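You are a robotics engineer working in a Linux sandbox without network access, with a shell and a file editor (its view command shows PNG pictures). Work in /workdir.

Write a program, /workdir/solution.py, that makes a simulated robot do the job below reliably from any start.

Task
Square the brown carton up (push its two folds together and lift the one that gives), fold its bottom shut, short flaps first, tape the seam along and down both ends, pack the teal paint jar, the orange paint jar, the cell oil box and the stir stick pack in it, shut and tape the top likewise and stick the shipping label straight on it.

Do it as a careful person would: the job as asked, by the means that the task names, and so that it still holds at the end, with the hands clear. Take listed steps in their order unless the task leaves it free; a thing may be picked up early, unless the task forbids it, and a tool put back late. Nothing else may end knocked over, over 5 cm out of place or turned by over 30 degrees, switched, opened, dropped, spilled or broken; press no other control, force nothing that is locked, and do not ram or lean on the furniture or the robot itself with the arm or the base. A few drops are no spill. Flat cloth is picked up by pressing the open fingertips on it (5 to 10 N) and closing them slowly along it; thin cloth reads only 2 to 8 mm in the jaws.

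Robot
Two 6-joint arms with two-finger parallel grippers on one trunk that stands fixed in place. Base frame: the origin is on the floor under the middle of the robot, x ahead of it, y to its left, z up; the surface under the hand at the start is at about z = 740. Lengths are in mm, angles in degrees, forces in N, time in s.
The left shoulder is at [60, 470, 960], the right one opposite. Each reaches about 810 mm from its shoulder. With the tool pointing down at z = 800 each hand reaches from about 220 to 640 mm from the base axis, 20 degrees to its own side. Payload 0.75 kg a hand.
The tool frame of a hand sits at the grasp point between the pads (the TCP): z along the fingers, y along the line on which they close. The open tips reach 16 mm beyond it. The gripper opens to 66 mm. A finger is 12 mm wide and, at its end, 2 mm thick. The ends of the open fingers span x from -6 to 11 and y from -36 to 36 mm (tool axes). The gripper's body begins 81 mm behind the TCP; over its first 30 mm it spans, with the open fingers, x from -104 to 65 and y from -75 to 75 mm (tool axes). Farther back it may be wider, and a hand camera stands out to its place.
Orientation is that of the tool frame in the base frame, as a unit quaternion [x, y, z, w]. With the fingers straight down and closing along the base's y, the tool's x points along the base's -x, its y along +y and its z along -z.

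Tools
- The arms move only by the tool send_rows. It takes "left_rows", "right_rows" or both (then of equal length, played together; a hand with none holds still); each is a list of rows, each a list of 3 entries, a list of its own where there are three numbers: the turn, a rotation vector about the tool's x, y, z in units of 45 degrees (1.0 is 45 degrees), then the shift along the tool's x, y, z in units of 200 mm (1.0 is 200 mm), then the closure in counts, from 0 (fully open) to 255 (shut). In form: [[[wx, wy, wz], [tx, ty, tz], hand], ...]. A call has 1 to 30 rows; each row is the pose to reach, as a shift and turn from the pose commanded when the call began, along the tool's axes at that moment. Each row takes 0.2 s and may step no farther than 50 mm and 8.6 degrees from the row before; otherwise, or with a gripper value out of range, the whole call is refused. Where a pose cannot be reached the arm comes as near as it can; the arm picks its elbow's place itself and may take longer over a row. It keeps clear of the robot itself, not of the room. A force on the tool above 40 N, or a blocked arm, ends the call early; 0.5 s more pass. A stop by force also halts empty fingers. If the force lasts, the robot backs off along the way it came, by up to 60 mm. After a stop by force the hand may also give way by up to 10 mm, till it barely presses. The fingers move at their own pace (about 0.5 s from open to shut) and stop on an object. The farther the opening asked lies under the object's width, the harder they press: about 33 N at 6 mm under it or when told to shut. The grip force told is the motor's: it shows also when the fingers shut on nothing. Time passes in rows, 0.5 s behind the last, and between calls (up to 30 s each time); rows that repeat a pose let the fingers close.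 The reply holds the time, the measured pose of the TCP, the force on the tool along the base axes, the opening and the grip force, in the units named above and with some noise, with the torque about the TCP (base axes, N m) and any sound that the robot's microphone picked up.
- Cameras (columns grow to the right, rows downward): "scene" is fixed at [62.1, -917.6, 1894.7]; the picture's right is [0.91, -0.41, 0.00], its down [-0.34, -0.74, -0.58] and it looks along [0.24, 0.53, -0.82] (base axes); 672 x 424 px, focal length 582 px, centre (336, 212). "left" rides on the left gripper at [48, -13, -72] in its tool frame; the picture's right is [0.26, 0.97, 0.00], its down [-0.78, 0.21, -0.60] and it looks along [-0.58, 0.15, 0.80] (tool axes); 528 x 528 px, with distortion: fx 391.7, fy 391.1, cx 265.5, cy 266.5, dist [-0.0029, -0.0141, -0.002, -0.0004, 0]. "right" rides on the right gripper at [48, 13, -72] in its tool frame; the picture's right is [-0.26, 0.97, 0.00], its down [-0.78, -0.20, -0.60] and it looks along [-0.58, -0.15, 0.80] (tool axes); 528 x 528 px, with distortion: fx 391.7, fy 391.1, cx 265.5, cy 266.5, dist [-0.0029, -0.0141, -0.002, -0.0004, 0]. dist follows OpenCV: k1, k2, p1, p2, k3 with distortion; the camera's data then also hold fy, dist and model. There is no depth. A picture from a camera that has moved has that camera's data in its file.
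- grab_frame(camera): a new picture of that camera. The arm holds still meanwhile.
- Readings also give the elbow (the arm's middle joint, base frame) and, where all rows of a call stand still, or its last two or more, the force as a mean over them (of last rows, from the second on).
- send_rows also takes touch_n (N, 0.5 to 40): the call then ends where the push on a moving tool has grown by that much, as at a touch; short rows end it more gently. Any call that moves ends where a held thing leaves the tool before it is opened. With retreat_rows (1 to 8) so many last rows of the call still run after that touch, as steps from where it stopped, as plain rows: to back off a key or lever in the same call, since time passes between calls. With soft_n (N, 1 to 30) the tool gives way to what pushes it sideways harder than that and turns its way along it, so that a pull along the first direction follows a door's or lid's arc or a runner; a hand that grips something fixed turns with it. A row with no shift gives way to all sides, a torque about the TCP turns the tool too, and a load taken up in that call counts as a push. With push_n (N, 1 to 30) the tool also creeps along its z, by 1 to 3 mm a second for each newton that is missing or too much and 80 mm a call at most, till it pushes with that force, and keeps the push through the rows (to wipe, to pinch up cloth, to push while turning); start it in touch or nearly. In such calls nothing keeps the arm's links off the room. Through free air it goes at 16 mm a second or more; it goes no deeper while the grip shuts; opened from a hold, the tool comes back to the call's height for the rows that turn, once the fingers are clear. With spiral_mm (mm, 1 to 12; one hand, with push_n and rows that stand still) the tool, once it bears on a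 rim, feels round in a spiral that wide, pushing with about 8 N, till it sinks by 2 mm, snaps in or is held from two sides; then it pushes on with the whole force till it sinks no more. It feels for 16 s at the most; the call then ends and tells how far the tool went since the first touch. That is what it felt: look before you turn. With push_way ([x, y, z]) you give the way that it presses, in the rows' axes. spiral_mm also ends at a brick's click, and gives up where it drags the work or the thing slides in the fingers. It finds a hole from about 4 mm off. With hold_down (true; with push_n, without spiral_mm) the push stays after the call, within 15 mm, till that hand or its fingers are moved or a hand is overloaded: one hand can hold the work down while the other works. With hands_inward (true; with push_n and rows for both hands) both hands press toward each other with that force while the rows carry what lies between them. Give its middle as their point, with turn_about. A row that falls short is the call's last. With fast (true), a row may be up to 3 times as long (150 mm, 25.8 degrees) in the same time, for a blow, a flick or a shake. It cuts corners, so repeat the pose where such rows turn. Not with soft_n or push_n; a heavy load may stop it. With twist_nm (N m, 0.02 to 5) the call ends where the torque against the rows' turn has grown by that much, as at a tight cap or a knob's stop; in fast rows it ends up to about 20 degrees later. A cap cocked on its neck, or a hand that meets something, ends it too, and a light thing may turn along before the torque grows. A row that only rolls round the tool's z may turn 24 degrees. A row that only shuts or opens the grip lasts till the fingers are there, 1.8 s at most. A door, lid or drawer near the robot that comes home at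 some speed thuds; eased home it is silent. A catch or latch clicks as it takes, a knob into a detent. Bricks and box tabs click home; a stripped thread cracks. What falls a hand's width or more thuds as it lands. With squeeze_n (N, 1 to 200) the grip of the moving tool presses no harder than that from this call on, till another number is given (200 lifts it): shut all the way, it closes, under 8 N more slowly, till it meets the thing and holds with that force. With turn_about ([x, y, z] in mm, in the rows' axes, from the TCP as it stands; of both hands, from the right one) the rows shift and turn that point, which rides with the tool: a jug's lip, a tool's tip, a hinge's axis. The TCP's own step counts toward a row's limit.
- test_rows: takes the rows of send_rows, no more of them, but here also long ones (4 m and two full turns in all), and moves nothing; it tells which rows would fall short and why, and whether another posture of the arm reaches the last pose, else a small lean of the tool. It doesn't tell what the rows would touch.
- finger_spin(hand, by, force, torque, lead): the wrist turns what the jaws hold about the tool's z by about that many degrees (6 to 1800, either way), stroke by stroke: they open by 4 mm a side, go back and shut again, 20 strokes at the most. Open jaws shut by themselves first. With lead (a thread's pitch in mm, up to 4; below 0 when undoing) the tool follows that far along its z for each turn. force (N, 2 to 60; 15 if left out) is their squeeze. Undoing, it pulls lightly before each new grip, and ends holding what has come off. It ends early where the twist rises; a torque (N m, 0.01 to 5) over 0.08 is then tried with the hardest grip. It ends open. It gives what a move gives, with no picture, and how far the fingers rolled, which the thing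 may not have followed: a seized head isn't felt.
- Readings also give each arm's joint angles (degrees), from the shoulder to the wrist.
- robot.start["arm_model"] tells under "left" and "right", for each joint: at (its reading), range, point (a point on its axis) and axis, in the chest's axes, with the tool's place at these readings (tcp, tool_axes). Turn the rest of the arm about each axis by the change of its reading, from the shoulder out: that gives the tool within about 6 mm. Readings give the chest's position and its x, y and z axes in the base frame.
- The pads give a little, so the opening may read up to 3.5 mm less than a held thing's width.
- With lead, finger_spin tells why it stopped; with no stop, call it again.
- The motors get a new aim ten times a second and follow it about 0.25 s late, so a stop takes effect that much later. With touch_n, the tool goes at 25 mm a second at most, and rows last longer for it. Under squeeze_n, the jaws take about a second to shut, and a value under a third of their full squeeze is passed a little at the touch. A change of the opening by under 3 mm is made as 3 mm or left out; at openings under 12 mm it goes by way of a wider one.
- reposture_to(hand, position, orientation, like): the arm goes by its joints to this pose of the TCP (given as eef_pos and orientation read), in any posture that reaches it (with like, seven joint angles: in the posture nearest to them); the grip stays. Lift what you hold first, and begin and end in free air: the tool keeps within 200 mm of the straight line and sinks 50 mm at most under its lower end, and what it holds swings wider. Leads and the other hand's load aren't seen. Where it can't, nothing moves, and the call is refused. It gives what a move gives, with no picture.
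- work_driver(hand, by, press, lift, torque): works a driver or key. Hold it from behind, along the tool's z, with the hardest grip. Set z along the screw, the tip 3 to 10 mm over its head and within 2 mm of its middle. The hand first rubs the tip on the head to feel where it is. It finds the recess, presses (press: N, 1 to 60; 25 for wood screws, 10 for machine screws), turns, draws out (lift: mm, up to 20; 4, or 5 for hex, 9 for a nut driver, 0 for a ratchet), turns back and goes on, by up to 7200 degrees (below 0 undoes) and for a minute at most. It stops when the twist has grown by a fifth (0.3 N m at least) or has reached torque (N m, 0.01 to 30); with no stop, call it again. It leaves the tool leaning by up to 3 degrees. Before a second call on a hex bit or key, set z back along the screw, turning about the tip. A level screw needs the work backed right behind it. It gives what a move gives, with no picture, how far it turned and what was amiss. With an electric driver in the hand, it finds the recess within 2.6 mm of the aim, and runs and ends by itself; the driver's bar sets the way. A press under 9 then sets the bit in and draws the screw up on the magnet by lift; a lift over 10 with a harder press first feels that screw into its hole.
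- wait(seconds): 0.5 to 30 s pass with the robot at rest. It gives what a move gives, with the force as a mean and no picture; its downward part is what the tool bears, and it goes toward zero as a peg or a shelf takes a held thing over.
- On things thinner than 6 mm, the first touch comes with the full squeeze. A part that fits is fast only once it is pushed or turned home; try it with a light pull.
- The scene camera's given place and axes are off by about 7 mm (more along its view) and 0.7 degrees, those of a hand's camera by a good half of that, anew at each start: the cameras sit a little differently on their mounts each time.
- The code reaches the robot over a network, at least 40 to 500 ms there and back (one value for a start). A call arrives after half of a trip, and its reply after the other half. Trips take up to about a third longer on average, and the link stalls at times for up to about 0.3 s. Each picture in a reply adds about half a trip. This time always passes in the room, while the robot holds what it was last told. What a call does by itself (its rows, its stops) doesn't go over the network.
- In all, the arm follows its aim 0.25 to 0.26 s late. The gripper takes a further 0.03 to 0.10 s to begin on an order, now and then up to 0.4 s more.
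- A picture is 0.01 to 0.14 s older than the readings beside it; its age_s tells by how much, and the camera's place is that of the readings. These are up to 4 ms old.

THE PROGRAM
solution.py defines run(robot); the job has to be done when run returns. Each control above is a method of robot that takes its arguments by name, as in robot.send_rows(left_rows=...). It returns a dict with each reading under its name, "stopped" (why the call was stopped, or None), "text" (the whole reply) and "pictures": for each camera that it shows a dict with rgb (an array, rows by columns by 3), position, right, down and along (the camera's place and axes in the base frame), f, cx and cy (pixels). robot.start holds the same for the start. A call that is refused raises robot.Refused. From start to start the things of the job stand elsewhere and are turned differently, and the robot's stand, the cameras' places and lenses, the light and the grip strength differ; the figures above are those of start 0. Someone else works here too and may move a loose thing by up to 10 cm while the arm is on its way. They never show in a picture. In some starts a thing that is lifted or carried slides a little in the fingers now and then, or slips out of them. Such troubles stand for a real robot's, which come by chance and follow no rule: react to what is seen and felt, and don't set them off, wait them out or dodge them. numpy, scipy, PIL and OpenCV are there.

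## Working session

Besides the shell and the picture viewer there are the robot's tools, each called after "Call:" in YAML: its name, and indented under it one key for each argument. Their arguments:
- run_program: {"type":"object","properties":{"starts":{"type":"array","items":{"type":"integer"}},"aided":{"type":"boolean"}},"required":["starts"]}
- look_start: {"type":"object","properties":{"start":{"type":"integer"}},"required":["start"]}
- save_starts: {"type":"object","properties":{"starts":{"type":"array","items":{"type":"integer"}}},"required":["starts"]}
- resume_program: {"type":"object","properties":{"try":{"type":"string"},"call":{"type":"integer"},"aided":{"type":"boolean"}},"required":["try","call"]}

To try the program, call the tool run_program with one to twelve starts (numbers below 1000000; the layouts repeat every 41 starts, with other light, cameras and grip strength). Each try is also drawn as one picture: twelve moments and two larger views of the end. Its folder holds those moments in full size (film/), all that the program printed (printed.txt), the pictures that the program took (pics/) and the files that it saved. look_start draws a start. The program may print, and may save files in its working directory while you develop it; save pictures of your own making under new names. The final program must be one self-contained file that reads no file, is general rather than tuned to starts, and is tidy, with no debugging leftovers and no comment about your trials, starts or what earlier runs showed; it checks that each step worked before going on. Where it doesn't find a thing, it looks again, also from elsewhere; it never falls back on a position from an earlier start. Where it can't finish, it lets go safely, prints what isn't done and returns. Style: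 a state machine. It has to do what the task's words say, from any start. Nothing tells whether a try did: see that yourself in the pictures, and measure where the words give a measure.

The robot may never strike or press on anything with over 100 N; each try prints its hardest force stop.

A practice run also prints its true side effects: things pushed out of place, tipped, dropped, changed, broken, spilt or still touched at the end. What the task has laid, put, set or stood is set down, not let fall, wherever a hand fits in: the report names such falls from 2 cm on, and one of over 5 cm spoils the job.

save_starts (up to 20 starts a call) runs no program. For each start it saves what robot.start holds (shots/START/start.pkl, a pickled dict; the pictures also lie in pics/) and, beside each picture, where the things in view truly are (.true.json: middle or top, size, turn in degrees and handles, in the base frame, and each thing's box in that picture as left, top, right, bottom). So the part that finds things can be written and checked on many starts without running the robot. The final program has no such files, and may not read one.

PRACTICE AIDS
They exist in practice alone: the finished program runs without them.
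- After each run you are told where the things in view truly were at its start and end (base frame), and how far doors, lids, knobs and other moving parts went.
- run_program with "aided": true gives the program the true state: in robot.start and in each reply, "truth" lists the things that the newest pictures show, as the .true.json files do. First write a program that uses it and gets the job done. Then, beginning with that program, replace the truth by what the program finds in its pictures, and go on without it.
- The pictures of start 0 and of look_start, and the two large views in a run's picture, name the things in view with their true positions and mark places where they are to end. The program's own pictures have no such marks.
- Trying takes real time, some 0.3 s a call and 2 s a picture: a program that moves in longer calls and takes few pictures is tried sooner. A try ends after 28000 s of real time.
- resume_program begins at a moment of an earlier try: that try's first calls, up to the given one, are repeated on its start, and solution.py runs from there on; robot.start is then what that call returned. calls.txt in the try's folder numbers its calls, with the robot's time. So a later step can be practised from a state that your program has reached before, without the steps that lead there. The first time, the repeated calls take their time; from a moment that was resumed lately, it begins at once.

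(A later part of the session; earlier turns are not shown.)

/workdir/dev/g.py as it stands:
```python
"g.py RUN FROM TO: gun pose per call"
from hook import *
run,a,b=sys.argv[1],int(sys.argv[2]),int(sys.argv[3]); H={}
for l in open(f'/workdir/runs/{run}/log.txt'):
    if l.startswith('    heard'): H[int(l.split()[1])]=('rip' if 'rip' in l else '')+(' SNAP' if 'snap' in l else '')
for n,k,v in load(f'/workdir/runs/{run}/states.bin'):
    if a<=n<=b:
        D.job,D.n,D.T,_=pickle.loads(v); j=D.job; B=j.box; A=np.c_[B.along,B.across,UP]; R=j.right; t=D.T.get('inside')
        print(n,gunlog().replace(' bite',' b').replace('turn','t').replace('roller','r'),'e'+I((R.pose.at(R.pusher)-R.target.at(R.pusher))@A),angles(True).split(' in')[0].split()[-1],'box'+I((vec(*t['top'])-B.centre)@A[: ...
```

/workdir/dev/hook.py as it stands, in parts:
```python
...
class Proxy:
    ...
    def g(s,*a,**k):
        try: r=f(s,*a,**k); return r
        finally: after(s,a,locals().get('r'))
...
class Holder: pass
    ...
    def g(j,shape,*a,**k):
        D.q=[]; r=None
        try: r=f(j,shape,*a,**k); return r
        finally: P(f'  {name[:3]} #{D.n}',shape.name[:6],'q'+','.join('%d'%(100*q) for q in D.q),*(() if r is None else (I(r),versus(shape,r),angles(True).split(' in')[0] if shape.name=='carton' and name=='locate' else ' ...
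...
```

```bash
cd /workdir/dev; f(){ python3 g.py $@ | awk '{ if ($0 ~ /r\[/) print}' | sed 's/ b\[[^]]*\]//; s/ F\[[^]]*\]//; s/ [BT]:[^ ]*//; s/ g2[0-9.]*//; s/ t\[ *[^ ]* */ t[/; s/ box\[[^]]*\]//' | tr -s ' ' | awk -F'[][]' '$2!=p{print} {p=$2}' | cut -c1-52; }; pr -m -t -w 165 <(f 119_start83 289 320) <(f 119_start112 375 406) <(f 119_start115 355 384)
```

```text
289 r[-118 4 -63] e92 t[6.9] e[0 1 -2]		       375 r[-115 7 -60] e92 t[6.6] e[1 0 -1]		      355 r[-123 22 -59] e92 t[6.3] e[-2 1 0]
290 r[-120 5 -45] e91 t[7.6] e[0 0 -1] rip	       376 r[-115 3 -46] e92 t[6.6] e[2 -1 -4]		      356 r[-123 20 -44] e92 t[6.6] e[-1 0 -3]
291 r[-118 6 -26] e92 t[7.1] e[1 1 -1]		       377 r[-113 5 -25] e93 t[6.5] e[3 0 0] rip	      357 r[-121 22 -24] e93 t[6.7] e[1 0 0]
292 r[-116 5 -10] e93 t[6.9] e[2 1 0] rip	       378 r[-113 6 -8] e93 t[6.9] e[4 1 0] rip		      358 r[-120 21 -6] e93 t[6.3] e[1 1 1]
293 r[-123 4 -9] e92 t[1.6] e[-2 -1 0]		       379 r[-120 6 -7] e92 t[1.5] e[0 0 1]		      359 r[-126 20 -8] e92 t[2.2] e[2 -1 0]
294 r[-121 5 7] e87 t[1.7] e[-1 0 0]		       380 r[-119 5 7] e87 t[1.5] e[1 -1 -2]		      360 r[-124 22 10] e87 t[1.8] e[3 1 1]
295 r[-108 5 16] e80 t[1.1] e[0 1 0]		       381 r[-108 7 17] e80 t[1.3] e[1 2 1]		      361 r[-114 22 17] e80 t[1.5] e[2 0 0]
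296 r[-99 3 11] e74 t[1.4] e[0 -2 0]		       382 r[-110 2 11] e73 t[1.6] e[-10 -4 0]		      362 r[-108 18 11] e74 t[1.5] e[-2 -3 -1]
297 r[-84 5 11] e70 t[1.5] e[-2 -1 1] rip	       383 r[-107 -1 12] e66 t[3.3] e[-19 -7 1] rip	      363 r[-83 18 10] e70 t[1.5] e[4 -3 -1] rip
298 r[-58 4 11] e66 t[1.6] e[-6 0 2] rip	       384 r[-39 4 10] e68 t[1. ] e[10 0 2] rip		      364 r[-58 21 11] e67 t[1.1] e[-3 -1 0] rip
302 r[-59 4 10] e65 t[2.1] e[-5 0 2]		       390 r[-21 9 10] e67 t[1.2] e[0 3 2] rip		      365 r[-59 20 11] e66 t[1.5] e[-3 -1 0]
303 r[-57 3 10] e66 t[1.7] e[-5 0 2]		       391 r[13 5 11] e65 t[1.9] e[1 1 2] rip		      369 r[-58 19 11] e67 t[1.2] e[-2 -1 0]
304 r[-24 5 10] e66 t[1.7] e[-2 2 2] rip	       392 r[46 7 9] e63 t[1.8] e[-1 2 2] rip		      370 r[-31 21 11] e66 t[1.8] e[-3 2 0] rip
305 r[9 5 11] e64 t[2.2] e[-2 1 2] rip		       393 r[74 5 10] e59 t[2.4] e[-1 0 2] rip		      371 r[10 21 11] e66 t[0.8] e[-1 0 0] rip
306 r[45 3 10] e63 t[2.2] e[-1 1 2] rip		       394 r[101 5 10] e56 t[2.4] e[1 0 2] rip		      372 r[44 19 10] e64 t[1.3] e[0 -1 0]
307 r[76 5 10] e60 t[2.2] e[0 1 2] rip		       395 r[112 4 7] e56 t[0.5] e[9 -1 -4]		      373 r[77 21 11] e61 t[1.1] e[3 0 0]
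308 r[105 5 10] e57 t[2.2] e[2 2 1] rip		       396 r[125 5 7] e51 t[1. ] e[7 0 -2]		      374 r[107 17 5] e59 t[1.3] e[8 -3 -5] SNAP
309 r[109 3 10] e55 t[1. ] e[6 -1 -2]		       397 r[127 4 -15] e45 t[0.6] e[6 0 -2]		      375 r[100 20 20] e54 t[1. ] e[3 1 4]
310 r[122 3 9] e50 t[1.1] e[3 0 0]		       398 r[120 2 -17] e42 t[-1.1] e[5 -1 -3]		      376 r[116 20 16] e50 t[0.9] e[1 2 3]
311 r[126 3 -12] e45 t[1. ] e[4 0 0]		       399 r[119 4 -19] e43 t[-6.1] e[0 2 -2] rip	      377 r[120 22 -6] e45 t[0.6] e[2 3 3]
312 r[121 5 -13] e41 t[-0.6] e[5 1 0] rip	       400 r[119 3 -32] e42 t[-5.8] e[1 1 1] rip	      378 r[116 19 -9] e41 t[-0.3] e[5 0 1]
313 r[122 5 -18] e42 t[-5.9] e[2 2 -1]		       401 r[118 3 -50] e41 t[-5.6] e[1 2 1] rip	      379 r[116 24 -13] e42 t[-5.7] e[2 2 -1]
314 r[122 1 -33] e42 t[-5.8] e[1 1 0] rip	       402 r[118 4 -72] e41 t[-5.9] e[1 1 1]		      380 r[116 24 -31] e41 t[-5.7] e[2 0 -2]
315 r[122 -1 -53] e42 t[-6. ] e[2 0 -1] rip	       403 r[123 0 -70] e52 t[-5.6] e[5 3 3]		      381 r[117 23 -45] e41 t[-6. ] e[1 2 2]
316 r[122 0 -73] e42 t[-6. ] e[1 1 0]		       404 r[134 2 -67] e61 t[-6.2] e[10 4 7]		      382 r[117 23 -67] e41 t[-5.9] e[2 1 2]
317 r[125 -1 -67] e52 t[-5.9] e[5 1 5]		       405 r[142 2 -62] e69 t[-6.2] e[15 6 11]		      383 r[120 22 -65] e52 t[-5.5] e[5 0 4]
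318 r[135 1 -65] e61 t[-6. ] e[11 1 8]		       406 r[-39 8 61] e74 t[-5.4] e[3 0 -4] SNAP	      384 r[128 21 -62] e60 t[-5.6] e[10 1 7]
319 r[144 1 -61] e69 t[-6. ] e[16 4 11]		       							      
320 r[-46 3 63] e71 t[-3. ] e[2 0 -3] SNAP	       							      
```

```bash
cd /workdir; grep -h "heard" runs/119_*/log.txt | cut -d' ' -f7- | sort | uniq -c | sort -rn | head -12; ls dev/*.md dev/*.txt *.md 2>/dev/null
```

```text
    150 rip
     16 snap
     12 snap, rip
      2 rip, rip
```

```bash
cd /workdir/dev; cat > g.sh <<'E'
#!/bin/bash
cd /workdir/dev
f(){ python3 g.py $@ | awk '{ if ($0 ~ /r\[/) print}' | sed 's/ b\[[^]]*\]//; s/ F\[[^]]*\]//; s/ [BT]:[^ ]*//; s/ g2[0-9.]*//; s/ box\[[^]]*\]//' | tr -s ' ' | awk -F'[][]' '{split($2,a," ")} (a[1]-p)^2+(a[3]-q)^2>9||/rip|SNAP/{print} {p=a[1];q=a[3]}' | cut -c1-60; }
paste -d'|' <(f $1 $2 $3) <([ -n "$4" ] && f $4 $5 $6) <([ -n "$7" ] && f $7 $8 $9)
E
chmod +x g.sh; ./g.sh 119_start106 746 776 119_start106 864 895 119_start115 892 920
```

```text
746 r[-122 -19 -64] e94 t[-4.2 -0.2] e[-1 -1 -1] |864 r[-120 -15 -77] e94 t[-3.1 -0.6] e[-2 -1 -4] |892 r[-123 35 -62] e94 t[5.1 0.5] e[-1 3 -1] 
748 r[-123 -15 -45] e92 t[-4.1 6.7] e[0 3 -2] |865 r[-123 -12 -75] e92 t[-3.1 6.6] e[0 1 -3] rip|893 r[-123 34 -58] e92 t[4.9 6.4] e[-1 1 -1] 
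749 r[-122 -18 -27] e92 t[-4.2 6.5] e[0 0 -2] |866 r[-122 -11 -57] e92 t[-2.9 6.4] e[0 2 -4] rip|894 r[-124 30 -44] e92 t[4.6 6.9] e[-2 -2 -2] 
750 r[-123 -18 -9] e92 t[-3.9 6.7] e[0 0 0] |867 r[-122 -13 -39] e92 t[-3.1 6.3] e[0 1 -3] rip SNAP|895 r[-122 32 -24] e93 t[4.8 6.2] e[-2 0 -1] 
752 r[-119 -20 3] e90 t[-3.9 -0.5] e[0 -3 -2] |868 r[-121 -14 -21] e93 t[-3.1 6.2] e[0 0 -2] rip|896 r[-123 33 -8] e93 t[5.1 6.5] e[-2 0 -1] 
753 r[-110 -18 14] e82 t[-4.3 0.2] e[0 0 1] |869 r[-122 -14 -18] e93 t[-2.8 1.3] e[2 0 1] |898 r[-125 33 10] e87 t[5.2 1.8] e[2 0 0] 
754 r[-100 -18 9] e75 t[-4.2 0.1] e[1 1 2] |870 r[-125 -14 -5] e87 t[-2.9 1.7] e[1 -1 -1] |899 r[-113 34 17] e80 t[5. 1.6] e[2 1 -2] 
755 r[-86 -18 9] e71 t[-3.9 0.4] e[-2 -1 3] |871 r[-115 -11 4] e80 t[-2.4 1.6] e[2 1 -1] |900 r[-101 31 10] e75 t[5.7 1.3] e[4 -4 -4] 
756 r[-64 -17 8] e66 t[-3.7 0.4] e[-9 -2 2] |872 r[-113 -14 2] e74 t[-2.5 0.8] e[-8 -2 2] rip|901 r[-87 29 9] e70 t[5.2 1.6] e[0 -3 -3] 
761 r[-30 -13 7] e66 t[-3.6 0.9] e[-4 2 2] |874 r[-73 -12 8] e62 t[-2.7 5.7] e[2 0 5] rip|902 r[-56 31 10] e67 t[5.5 1.2] e[-1 -2 -2] 
762 r[9 -15 8] e66 t[-3.8 0.7] e[-2 1 2] |879 r[-51 -9 8] e61 t[-3.1 6.1] e[-5 3 4] rip|907 r[-24 32 9] e67 t[5. 1.1] e[1 0 -2] 
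763 r[42 -16 8] e64 t[-3.9 1. ] e[-1 1 2] |880 r[-15 -9 7] e60 t[-3. 6.1] e[-3 3 4] rip|908 r[8 31 9] e66 t[5.1 1.1] e[-2 -1 -2] 
764 r[73 -15 8] e61 t[-4. 1.1] e[-1 1 2] |881 r[20 -9 8] e58 t[-2.7 6.7] e[-2 2 3] rip|909 r[49 26 9] e64 t[3.7 1.5] e[6 -2 -2] 
765 r[100 -15 8] e58 t[-4.1 0.8] e[0 1 2] |882 r[50 -9 8] e55 t[-2.7 6.4] e[-2 2 2] rip|910 r[79 29 9] e62 t[3.9 1.1] e[4 0 -2] 
766 r[102 -15 12] e55 t[-4. 1.] e[6 1 0] |883 r[80 -12 7] e53 t[-3. 6.1] e[1 0 1] rip|911 r[108 27 7] e60 t[3.9 0.6] e[6 -2 -3] 
767 r[122 -17 6] e52 t[-4.4 0.5] e[8 0 -2] |884 r[88 -11 7] e52 t[-3. 4.6] e[7 1 -2] |912 r[98 33 24] e54 t[3.9 1.4] e[1 5 7] 
768 r[122 -14 -15] e46 t[-4. 0.6] e[5 2 -2] |885 r[122 -8 -6] e54 t[-2.2 -0.5] e[10 0 -5] |913 r[118 32 18] e50 t[3.7 0.7] e[2 4 5] 
769 r[118 -15 -17] e42 t[-4. -0.5] e[9 0 -4] |886 r[123 -10 -29] e48 t[-2.1 -0.8] e[8 -2 -6] |914 r[121 33 -4] e45 t[3.8 0.4] e[2 5 5] 
770 r[119 -15 -21] e44 t[-4.5 -6.6] e[3 2 -2] |887 r[118 -7 -28] e44 t[-1.7 -1.1] e[14 0 -7] |915 r[117 33 -5] e41 t[ 3.8 -0.1] e[7 4 3] 
771 r[118 -17 -36] e43 t[-4.8 -6.3] e[3 1 -1] |888 r[119 -6 -32] e45 t[-2.6 -6.8] e[8 3 -6] rip SNAP|916 r[119 37 -8] e41 t[ 5.8 -5.3] e[3 2 3] 
772 r[119 -18 -53] e43 t[-4.5 -6.6] e[3 -1 0] |889 r[120 -12 -46] e45 t[-3.8 -7.4] e[7 2 -4] rip|917 r[119 37 -25] e41 t[ 6. -5.5] e[3 2 2] 
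773 r[120 -18 -77] e43 t[-4.6 -6.9] e[3 0 -1] |890 r[119 -13 -64] e44 t[-3.6 -7.4] e[6 1 -3] rip SNAP|918 r[119 33 -44] e41 t[ 4.9 -5.6] e[3 2 2] 
774 r[122 -30 -69] e52 t[-8.4 -6.2] e[6 1 5] |891 r[118 -17 -84] e44 t[-4.6 -8. ] e[4 0 0] rip|919 r[118 38 -67] e41 t[ 6. -5.1] e[3 2 0] 
775 r[133 -30 -69] e60 t[-8.5 -6.3] e[13 2 4] |892 r[128 -12 -78] e54 t[-3.9 -7.9] e[13 4 7] |920 r[121 36 -64] e51 t[ 5.6 -5.2] e[5 2 4] 
|893 r[140 -11 -74] e63 t[-4.4 -7.9] e[18 6 10] |
|894 r[149 -7 -70] e72 t[-3.9 -7.9] e[24 9 15] |
|895 r[-44 -6 50] e75 t[-0.2 -6.3] e[2 -2 -4] SNAP|
```

```bash
cd /workdir && wc -l src/*.py && cat src/00_head.py src/10_arm.py src/20_rig.py
```

```text
  135 src/00_head.py
  184 src/10_arm.py
  176 src/20_rig.py
   73 src/25_route.py
  223 src/30_calib.py
  206 src/40_vision.py
  114 src/50_model.py
  165 src/65_job.py
  166 src/68_room.py
  142 src/70_erect.py
  185 src/72_flaps.py
  146 src/74_tape.py
  182 src/76_pack.py
  111 src/78_label.py
   76 src/90_main.py
 2284 total
"""Erect, fill, tape and label a carton with two soft arms.

Lengths are in mm, angles in degrees, forces in N, all in the base frame.
"""
from collections import Counter, namedtuple
from contextlib import suppress
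from functools import lru_cache, partial
from itertools import product

import cv2
import numpy as np
from scipy import sparse
from scipy.spatial.transform import Rotation

TABLE = 740.0


class Trouble(Exception):
    """A step did not work out."""


def require(ok, otherwise):
    if not ok:
        raise Trouble(otherwise)


# ---------------------------------------------------------------- geometry

def vec(*values):
    return np.array(values, float)


UP = vec(0, 0, 1)
norm = np.linalg.norm


def unit(v):
    return np.asarray(v, float) / norm(v)


def sin(angle):
    return np.sin(np.radians(angle))


def cos(angle):
    return np.cos(np.radians(angle))


def wrap(angle, period=360):
    return (angle + period / 2) % period - period / 2


def heading(angle):
    return vec(cos(angle), sin(angle), 0)


def azimuth(v):
    return np.degrees(np.arctan2(v[1], v[0]))


def rot_x(a):
    return np.array([[1, 0, 0], [0, cos(a), -sin(a)], [0, sin(a), cos(a)]])


def rot_y(a):
    return np.array([[cos(a), 0, sin(a)], [0, 1, 0], [-sin(a), 0, cos(a)]])


def rot_z(a):
    return np.array([[cos(a), -sin(a), 0], [sin(a), cos(a), 0], [0, 0, 1]])


def turn(rotation_vector):
    return Rotation.from_rotvec(rotation_vector, degrees=True).as_matrix()


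def rotvec(matrix):
    return Rotation.from_matrix(matrix).as_rotvec(degrees=True)


def aim(az, dip, roll=0):
    """Tool axes for fingers that point toward az and dip below the level.

    At roll 0 the jaws close level and the camera hangs below the fingers.
    """
    return rot_z(az) @ rot_y(dip - 90) @ np.diag([-1., 1, -1]) @ rot_z(roll)


class Pose(namedtuple("Pose", "p R")):
    """A place p and axes R."""

    def at(self, local):
        return self.p + np.asarray(local, float) @ self.R.T

    def local(self, point):
        return (point - self.p) @ self.R

    def shifted(self, shift):
        return Pose(self.p + shift, self.R)

    def raised(self, height):
        return self.shifted(UP * height)

    def backed(self, distance):
        return self.shifted(-distance * self.R[:, 2])

    def turned(self, rotation, pivot):
        return Pose(pivot + rotation @ (self.p - pivot), rotation @ self.R)

    def then(self, other):
        return Pose(self.at(other.p), self.R @ other.R)

    def inverse(self):
        return Pose(-self.p @ self.R, self.R.T)

    def apart(self, other):
        return norm(other.p - self.p), norm(rotvec(self.R.T @ other.R))

    def toward(self, other, share):
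        return Pose(self.p + share * (other.p - self.p),
                    self.R @ turn(share * rotvec(self.R.T @ other.R)))


class Block(namedtuple("Block", "pose half")):
    """A cuboid, by its middle and its half sizes."""

    def clearance(self, points):
        return (np.abs(self.pose.local(points)) - self.half).max(-1).min()


def tips_at(point, axes):
    """The tool pose that has the middle of the fingertips at a point."""
    return Pose(point - 16 * axes[:, 2], axes)


# ---------------------------------------------------------------- the arms

OPEN, SHUT = 0, 255
JOINT_LOW = vec(-172, -100, 5, -172, -102, -172)
JOINT_HIGH = vec(172, 68, 175, 172, 123, 172)
COMPLIANCE = vec(.8, .127, .155, .88, .38, 2.9)     # degrees per N m of load
OWN_SAG = vec(0, .18, .08, .6, .4, .2)              # per N m of own weight
FRICTION = vec(.08, .33, .36, .17, .18, .2)         # degrees of dead band
GEAR_FRICTION = vec(0, .06, .02, 0, 0, 0)           # more per N m
UPPER_ARM, FOREARM, HAND, CRANK = 305.94, 300.0, 199.9, 11.31
TOOL_AXES = aim(0, 0)
PLATFORM = Block(Pose(np.zeros(3), np.eye(3)), vec(195, 999, 833))  # robot's stand


def closure(gap):
    """The gripper value for an opening in mm."""
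    return int(np.clip(255 * (1 - gap / 66), OPEN, SHUT))


class Arm:
    """One arm. Its joint angles and poses are true ones: read plus offset."""

    def __init__(self, name):
        self.name = name
        self.side = 1 if name == "right" else -1
        self.shoulder = vec(60, -470 * self.side, 960)
        self.offset = np.zeros(6)
        self.mount_error = np.zeros(6)
        self.bias = np.zeros(6)         # lead learnt from the last errors
        self.push = np.zeros(3)         # force that the hand is to exert
        self.lean = np.zeros(6)         # the way each joint last turned
        self.grip = OPEN
        self.sent = None                # the command that rows start from
        self.goal = None                # joint angles aimed at
        self.obstacles = [PLATFORM]
        self.carry()

    def carry(self, weight=0.0, centre=(0, 0, 0), outline=()):
        """Note what is held; its centre and outline are in the tool's axes."""
        self.load, self.held = (weight, centre), list(outline)
        self.pusher = np.zeros(3)       # the point that exerts the push

    def read(self, reply):
        name = self.name
        raw = np.delete(reply[name + "_joint angles"], 2)
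        self.told = Pose(vec(*reply[name + "_eef_pos"]), Rotation.from_quat(
            reply[name + "_orientation"]).as_matrix())
        self.q = self.nearby(raw, self.told) + self.offset
        self.pose = self.forward(self.q)
        self.force = vec(*reply[name + "_ft_force"])
        self.gap = reply[name + "_finger_gap"]

    def nearby(self, q, pose):
        """Joint angles next to q that put the tool at the pose."""
        here, jacobian = self.forward(q), self.jacobian(q)
        miss = np.r_[np.degrees(pose.p - here.p) / 1000,
                     rotvec(pose.R @ here.R.T)]
        return q + np.linalg.solve(
            jacobian.T @ jacobian + 1e-3 * np.eye(6), jacobian.T @ miss)

    def links(self, q):
        """The joints' axes, a point on each, and the tool's pose."""
        waist = rot_z(self.side * q[0])
        elbow = self.shoulder + waist @ rot_y(q[1]) @ vec(60, 0, 300)
        forearm = waist @ rot_y(q[1] + q[2] - 90)
        wrist = elbow + FOREARM * forearm[:, 0]
        rolled = forearm @ rot_x(self.side * q[3])
        hand = rolled @ rot_y(q[4]) @ rot_x(self.side * q[5])
        axes = np.array([self.side * UP, waist[:, 1], waist[:, 1],
                         self.side * forearm[:, 0], rolled[:, 1],
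                         self.side * hand[:, 0]])
        points = np.array([self.shoulder] * 2 + [elbow] + [wrist] * 3)
        return axes, points, Pose(wrist + HAND * hand[:, 0], hand @ TOOL_AXES)

    def forward(self, q):
        return self.links(q)[2]

    def jacobian(self, q, point=None):
        """Shift (m) of a point on the tool and its turn, per joint radian."""
        axes, points, tool = self.links(q)
        lever = ((tool.p if point is None else point) - points) / 1000
        return np.c_[np.cross(axes, lever), axes].T

    def postures(self, pose):
        """The joint angles, with the wrist either way, that reach a pose."""
        wrist = pose.p - HAND * pose.R[:, 2] - self.shoulder
        c = (wrist @ wrist - UPPER_ARM ** 2 - FOREARM ** 2) / (
            2 * UPPER_ARM * FOREARM)
        if abs(c) > 1:
            return []
        bend = np.degrees(np.arccos(c))
        rise = (azimuth([norm(wrist[:2]), wrist[2]])
                + azimuth([UPPER_ARM + FOREARM * c, FOREARM * sin(bend)]))
        m = (rot_z(azimuth(wrist)) @ rot_y(bend - rise)).T @ pose.R \
            @ TOOL_AXES.T
        pitch = np.degrees(np.arccos(np.clip(m[0, 0], -1, 1)))
        found = [vec(self.side * azimuth(wrist), 90 - CRANK - rise,
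                     bend + CRANK,
                     self.side * azimuth([-s * m[2, 0], s * m[1, 0]]),
                     s * pitch,
                     self.side * azimuth([s * m[0, 2], s * m[0, 1]]))
                 for s in (1, -1)]
        return [q for q in found if self.margin(q) >= 0]

    def margin(self, q):
        """How far the nearest joint is from its limit."""
        raw = q - self.offset
        return min((raw - JOINT_LOW).min(), (JOINT_HIGH - raw).min())

    def follow(self, q, poses):
        """Joint angles along the poses, going on from q; None if it jumps."""
        path = []
        for pose in poses:
            options = self.postures(pose)
            if not options:
                return None
            best = min(options, key=lambda x: np.abs(x - q).sum())
            if np.abs(best - q).max() > (50 if abs(q[4]) > 8 else 100):
                return None
            path.append(best)
            q = best
        return path

    def command(self, q):
        """The pose to ask for so that the arm rests at q and pushes so."""
        axes, points, tool = self.links(q)
        elbow, wrist = points[2:4]

        def torque(weight, centre):
            return np.cross(centre - points, -weight * UP / 1000).dot(
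                axes.T).diagonal()

        upper = torque(7.8, (self.shoulder + 3 * elbow) / 4)
        lower = torque(7.2, .4 * elbow + .6 * wrist)
        own = (upper * (np.arange(6) < 2) + lower * (np.arange(6) < 3)
               + torque(7, tool.at((-8, 0, -113))))
        held = torque(self.load[0], tool.at(self.load[1]))
        friction = FRICTION + GEAR_FRICTION * np.abs(own + held)
        pushing = self.push @ self.jacobian(q, tool.at(self.pusher))[:3]
        return self.forward(
            q - self.offset + self.bias + friction * self.lean - OWN_SAG * own
            + COMPLIANCE * (pushing - held))

    def give_up(self):
        """Aim at where the arm is, with no lead."""
        self.bias, self.lean = np.zeros((2, 6))
        self.goal, self.push = self.q, np.zeros(3)
        self.sent = self.command(self.q)

    @property
    def target(self):
        return self.forward(self.goal)

    @property
    def tips(self):
        return self.pose.at((0, 0, 16))

    @property
    def lag(self):
        """How far the fingertips are from their aim."""
        return norm(self.tips - self.target.at((0, 0, 16)))


def spread(waypoints, mm, deg):
    """Poses in small steps along lists of waypoints that are run together."""
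    rows = []
    for i in range(max(map(len, waypoints)) - 1):
        legs = [(w[min(i, len(w) - 1)], w[min(i + 1, len(w) - 1)])
                for w in waypoints]
        length = max(np.max(np.divide(a.apart(b), (mm, deg))) for a, b in legs)
        steps = max(1, int(np.ceil(length - 1e-6)))
        rows += [[a.toward(b, k / steps) for a, b in legs]
                 for k in range(1, steps + 1)]
    return [list(path) for path in zip(*rows)]


def eased(start, path):
    """The joint path with shorter steps at both of its ends."""
    before = path[-2] if len(path) > 1 else start
    first = [start + .4 * (path[0] - start)] if len(path) > 1 else []
    last = [before + share * (path[-1] - before) for share in (.55, .85, 1)]
    return first + path[:-1] + last


# ---------------------------------------------------------------- moving

class Stopped(Trouble):
    """A move was ended early."""


class Rig:
    """Both arms, driven to true poses."""

    def __init__(self, robot):
        self.robot = robot
        self.left, self.right = self.arms = Arm("left"), Arm("right")
        self.scene_error = np.zeros(6)
        self.greys = {}
        self.heard = []
        self.take(robot.start)
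        for arm in self.arms:
            arm.sent, arm.goal = arm.told, arm.q
            arm.mount = arm.told.inverse().then(
                camera_pose(robot.start["pictures"][arm.name]))

    def take(self, reply):
        self.reply = reply
        self.heard.append(str(reply.get("heard") or ""))
        for arm in self.arms:
            arm.read(reply)
        return reply

    def call(self, control, **arguments):
        try:
            return self.take(getattr(self.robot, control)(**arguments))
        except self.robot.Refused as refusal:
            raise Stopped(refusal) from None

    def wait(self):
        self.call("wait", seconds=.5)

    def anchor(self, arm):
        """Command the present pose absolutely, so that rows start from it."""
        arm.give_up()
        try:
            self.call("reposture_to", hand=arm.name, position=arm.sent.p.tolist(),
                      orientation=Rotation.from_matrix(arm.sent.R).as_quat().tolist(),
                      like=np.insert(arm.goal - arm.offset, 2, 0).tolist())
        except Stopped:
            arm.sent = arm.told

    def play(self, paths, push=None, relax=False, **options):
        """Run joint paths of equal length, {arm: [angles]}, together.

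        push, {arm: force}, is built up on the way; relax lets former pushes
        and the learnt lead die away.
        """
        commands = []
        for arm, path in paths.items():
            poses, bias, before = [arm.sent], arm.bias, arm.push
            after = (push or {}).get(arm, before * (not relax))
            for k, q in enumerate(path, 1):
                share = k / len(path)
                arm.lean = np.clip(arm.lean + (q - arm.goal) / .1, -1, 1)
                arm.bias = bias * (1 - share * relax)
                arm.push = before + share * (after - before)
                arm.goal = q
                poses.append(arm.command(q))
            commands.append(poses)
        commands = spread(commands, 48, 8.3)
        for first in range(0, len(commands[0]), 30):
            rows = {}
            for arm, poses in zip(paths, commands):
                poses = poses[first:first + 30]
                steps = [arm.sent.inverse().then(pose) for pose in poses]
                rows[arm.name + "_rows"] = [
                    [(rotvec(s.R) / 45).tolist(), (s.p / 200).tolist(),
                     arm.grip] for s in steps]
                arm.sent = poses[-1]
            reply = self.call("send_rows", **rows, **options)
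            if reply["stopped"] or "out of reach" in reply["text"]:
                for arm in self.arms:
                    self.anchor(arm)
                raise Stopped(reply["stopped"] or "a pose was out of reach")

    def plan(self, left, right, mm, deg):
        """Joint paths along straight lines through the waypoints."""
        ways = {arm: [arm.target] + ([way] if isinstance(way, Pose) else way)
                for arm, way in zip(self.arms, (left, right)) if way}
        paths = {}
        for arm, poses in zip(ways, spread(list(ways.values()), mm, deg)):
            start = arm.follow(arm.q, [arm.target])
            arm.goal = start[0] if start else arm.goal
            paths[arm] = arm.follow(arm.goal, poses)
            if paths[arm] is None:
                raise Trouble(f"the {arm.name} arm cannot follow its path")
        joints = np.hstack([[arm.goal] + path for arm, path in paths.items()])
        joints = np.vstack([
            np.linspace(a, b, 2 + int(np.abs(b - a).max() / (1.5 * deg)))[1:]
            for a, b in zip(joints, joints[1:])])
        return dict(zip(paths, map(list, np.hsplit(joints, len(paths)))))

    def move(self, left=None, right=None, mm=30, deg=7, relax=True, **options):
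        """Go through a pose or a list of poses with either arm or both."""
        paths = self.plan(left, right, mm, deg)
        self.play({arm: eased(arm.goal, path) for arm, path in paths.items()},
                  relax=relax, **options)

    def go(self, arm, way, **options):
        self.move(**{arm.name: way}, **options)

    def learn(self, arm, gain):
        """Add a share of the joints' errors to the lead."""
        error = arm.goal - arm.q
        if np.abs(error[[3, 5]]).max() > 12:
            wrong = arm.pose.inverse().then(arm.target)
            error = arm.nearby(arm.q, arm.pose.then(wrong)) - arm.q
        overshot = error * arm.lean < -.12
        arm.lean = np.where(np.abs(error) > .12, np.sign(error), arm.lean)
        arm.bias = arm.bias + gain * error * np.where(overshot, .5, 1)

    def settle(self, *arms, within=1.8, tries=1, gain=.9):
        """Close in on the poses aimed at."""
        for _ in range(tries):
            off = [arm for arm in arms if arm.lag > within]
            if not off:
                return
            for arm in off:
                self.learn(arm, gain)
            self.play({arm: [arm.goal] * 2 for arm in off})

    def reach(self, arm, way, **options):
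        self.go(arm, way, **options)
        self.settle(arm)

    def track(self, left=None, right=None, gain=.7, limit=26, mm=20, push=None):
        """Follow poses one by one against loads; False if they are too great."""
        ways = {arm: way for arm, way in zip(self.arms, (left, right)) if way}
        for i in range(max(map(len, ways.values()))):
            step = [way and way[min(i, len(way) - 1)] for way in (left, right)]
            self.play(self.plan(*step, mm, 6), push)
            if any(norm(arm.force) > limit or arm.lag > 25 for arm in ways):
                return False
            for arm in ways:
                self.learn(arm, gain)
        return True

    def grip(self, arm, value, **options):
        """Move the fingers, and wait until they are there or stand still."""
        arm.grip = value
        for _ in range(3):
            before = arm.gap
            self.play({arm: [arm.goal] * 3}, **options)
            if abs(closure(arm.gap) - value) < 14 or abs(arm.gap - before) < 1.5:
                return

    def swing(self, left=None, right=None):
        """Go to postures by the joints."""
        goals = {arm: q for arm, q in zip(self.arms, (left, right))
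                 if q is not None}
        steps = 1 + int(max(np.abs((q - arm.goal) / (4, 4, 4, 6, 6, 7)).max()
                            for arm, q in goals.items()))
        self.play({arm: eased(arm.goal, [
            arm.goal + (q - arm.goal) * k / steps for k in range(1, steps + 1)])
            for arm, q in goals.items()}, relax=True)
        for arm, q in goals.items():
            if arm.pose.apart(arm.target)[0] > 20:
                self.anchor(arm)
                self.play({arm: eased(arm.goal, [q])})

    def look(self, arm=None):
        """A picture from an arm's camera, or from the scene camera."""
        name = arm.name if arm else "scene"
        view = View(self.robot.grab_frame(camera=name)["pictures"][name], arm)
        view.correct(self.scene_error if arm is None
                     else np.r_[arm.offset, arm.mount_error])
        view.grey = self.greys.get(arm)
        return view
```

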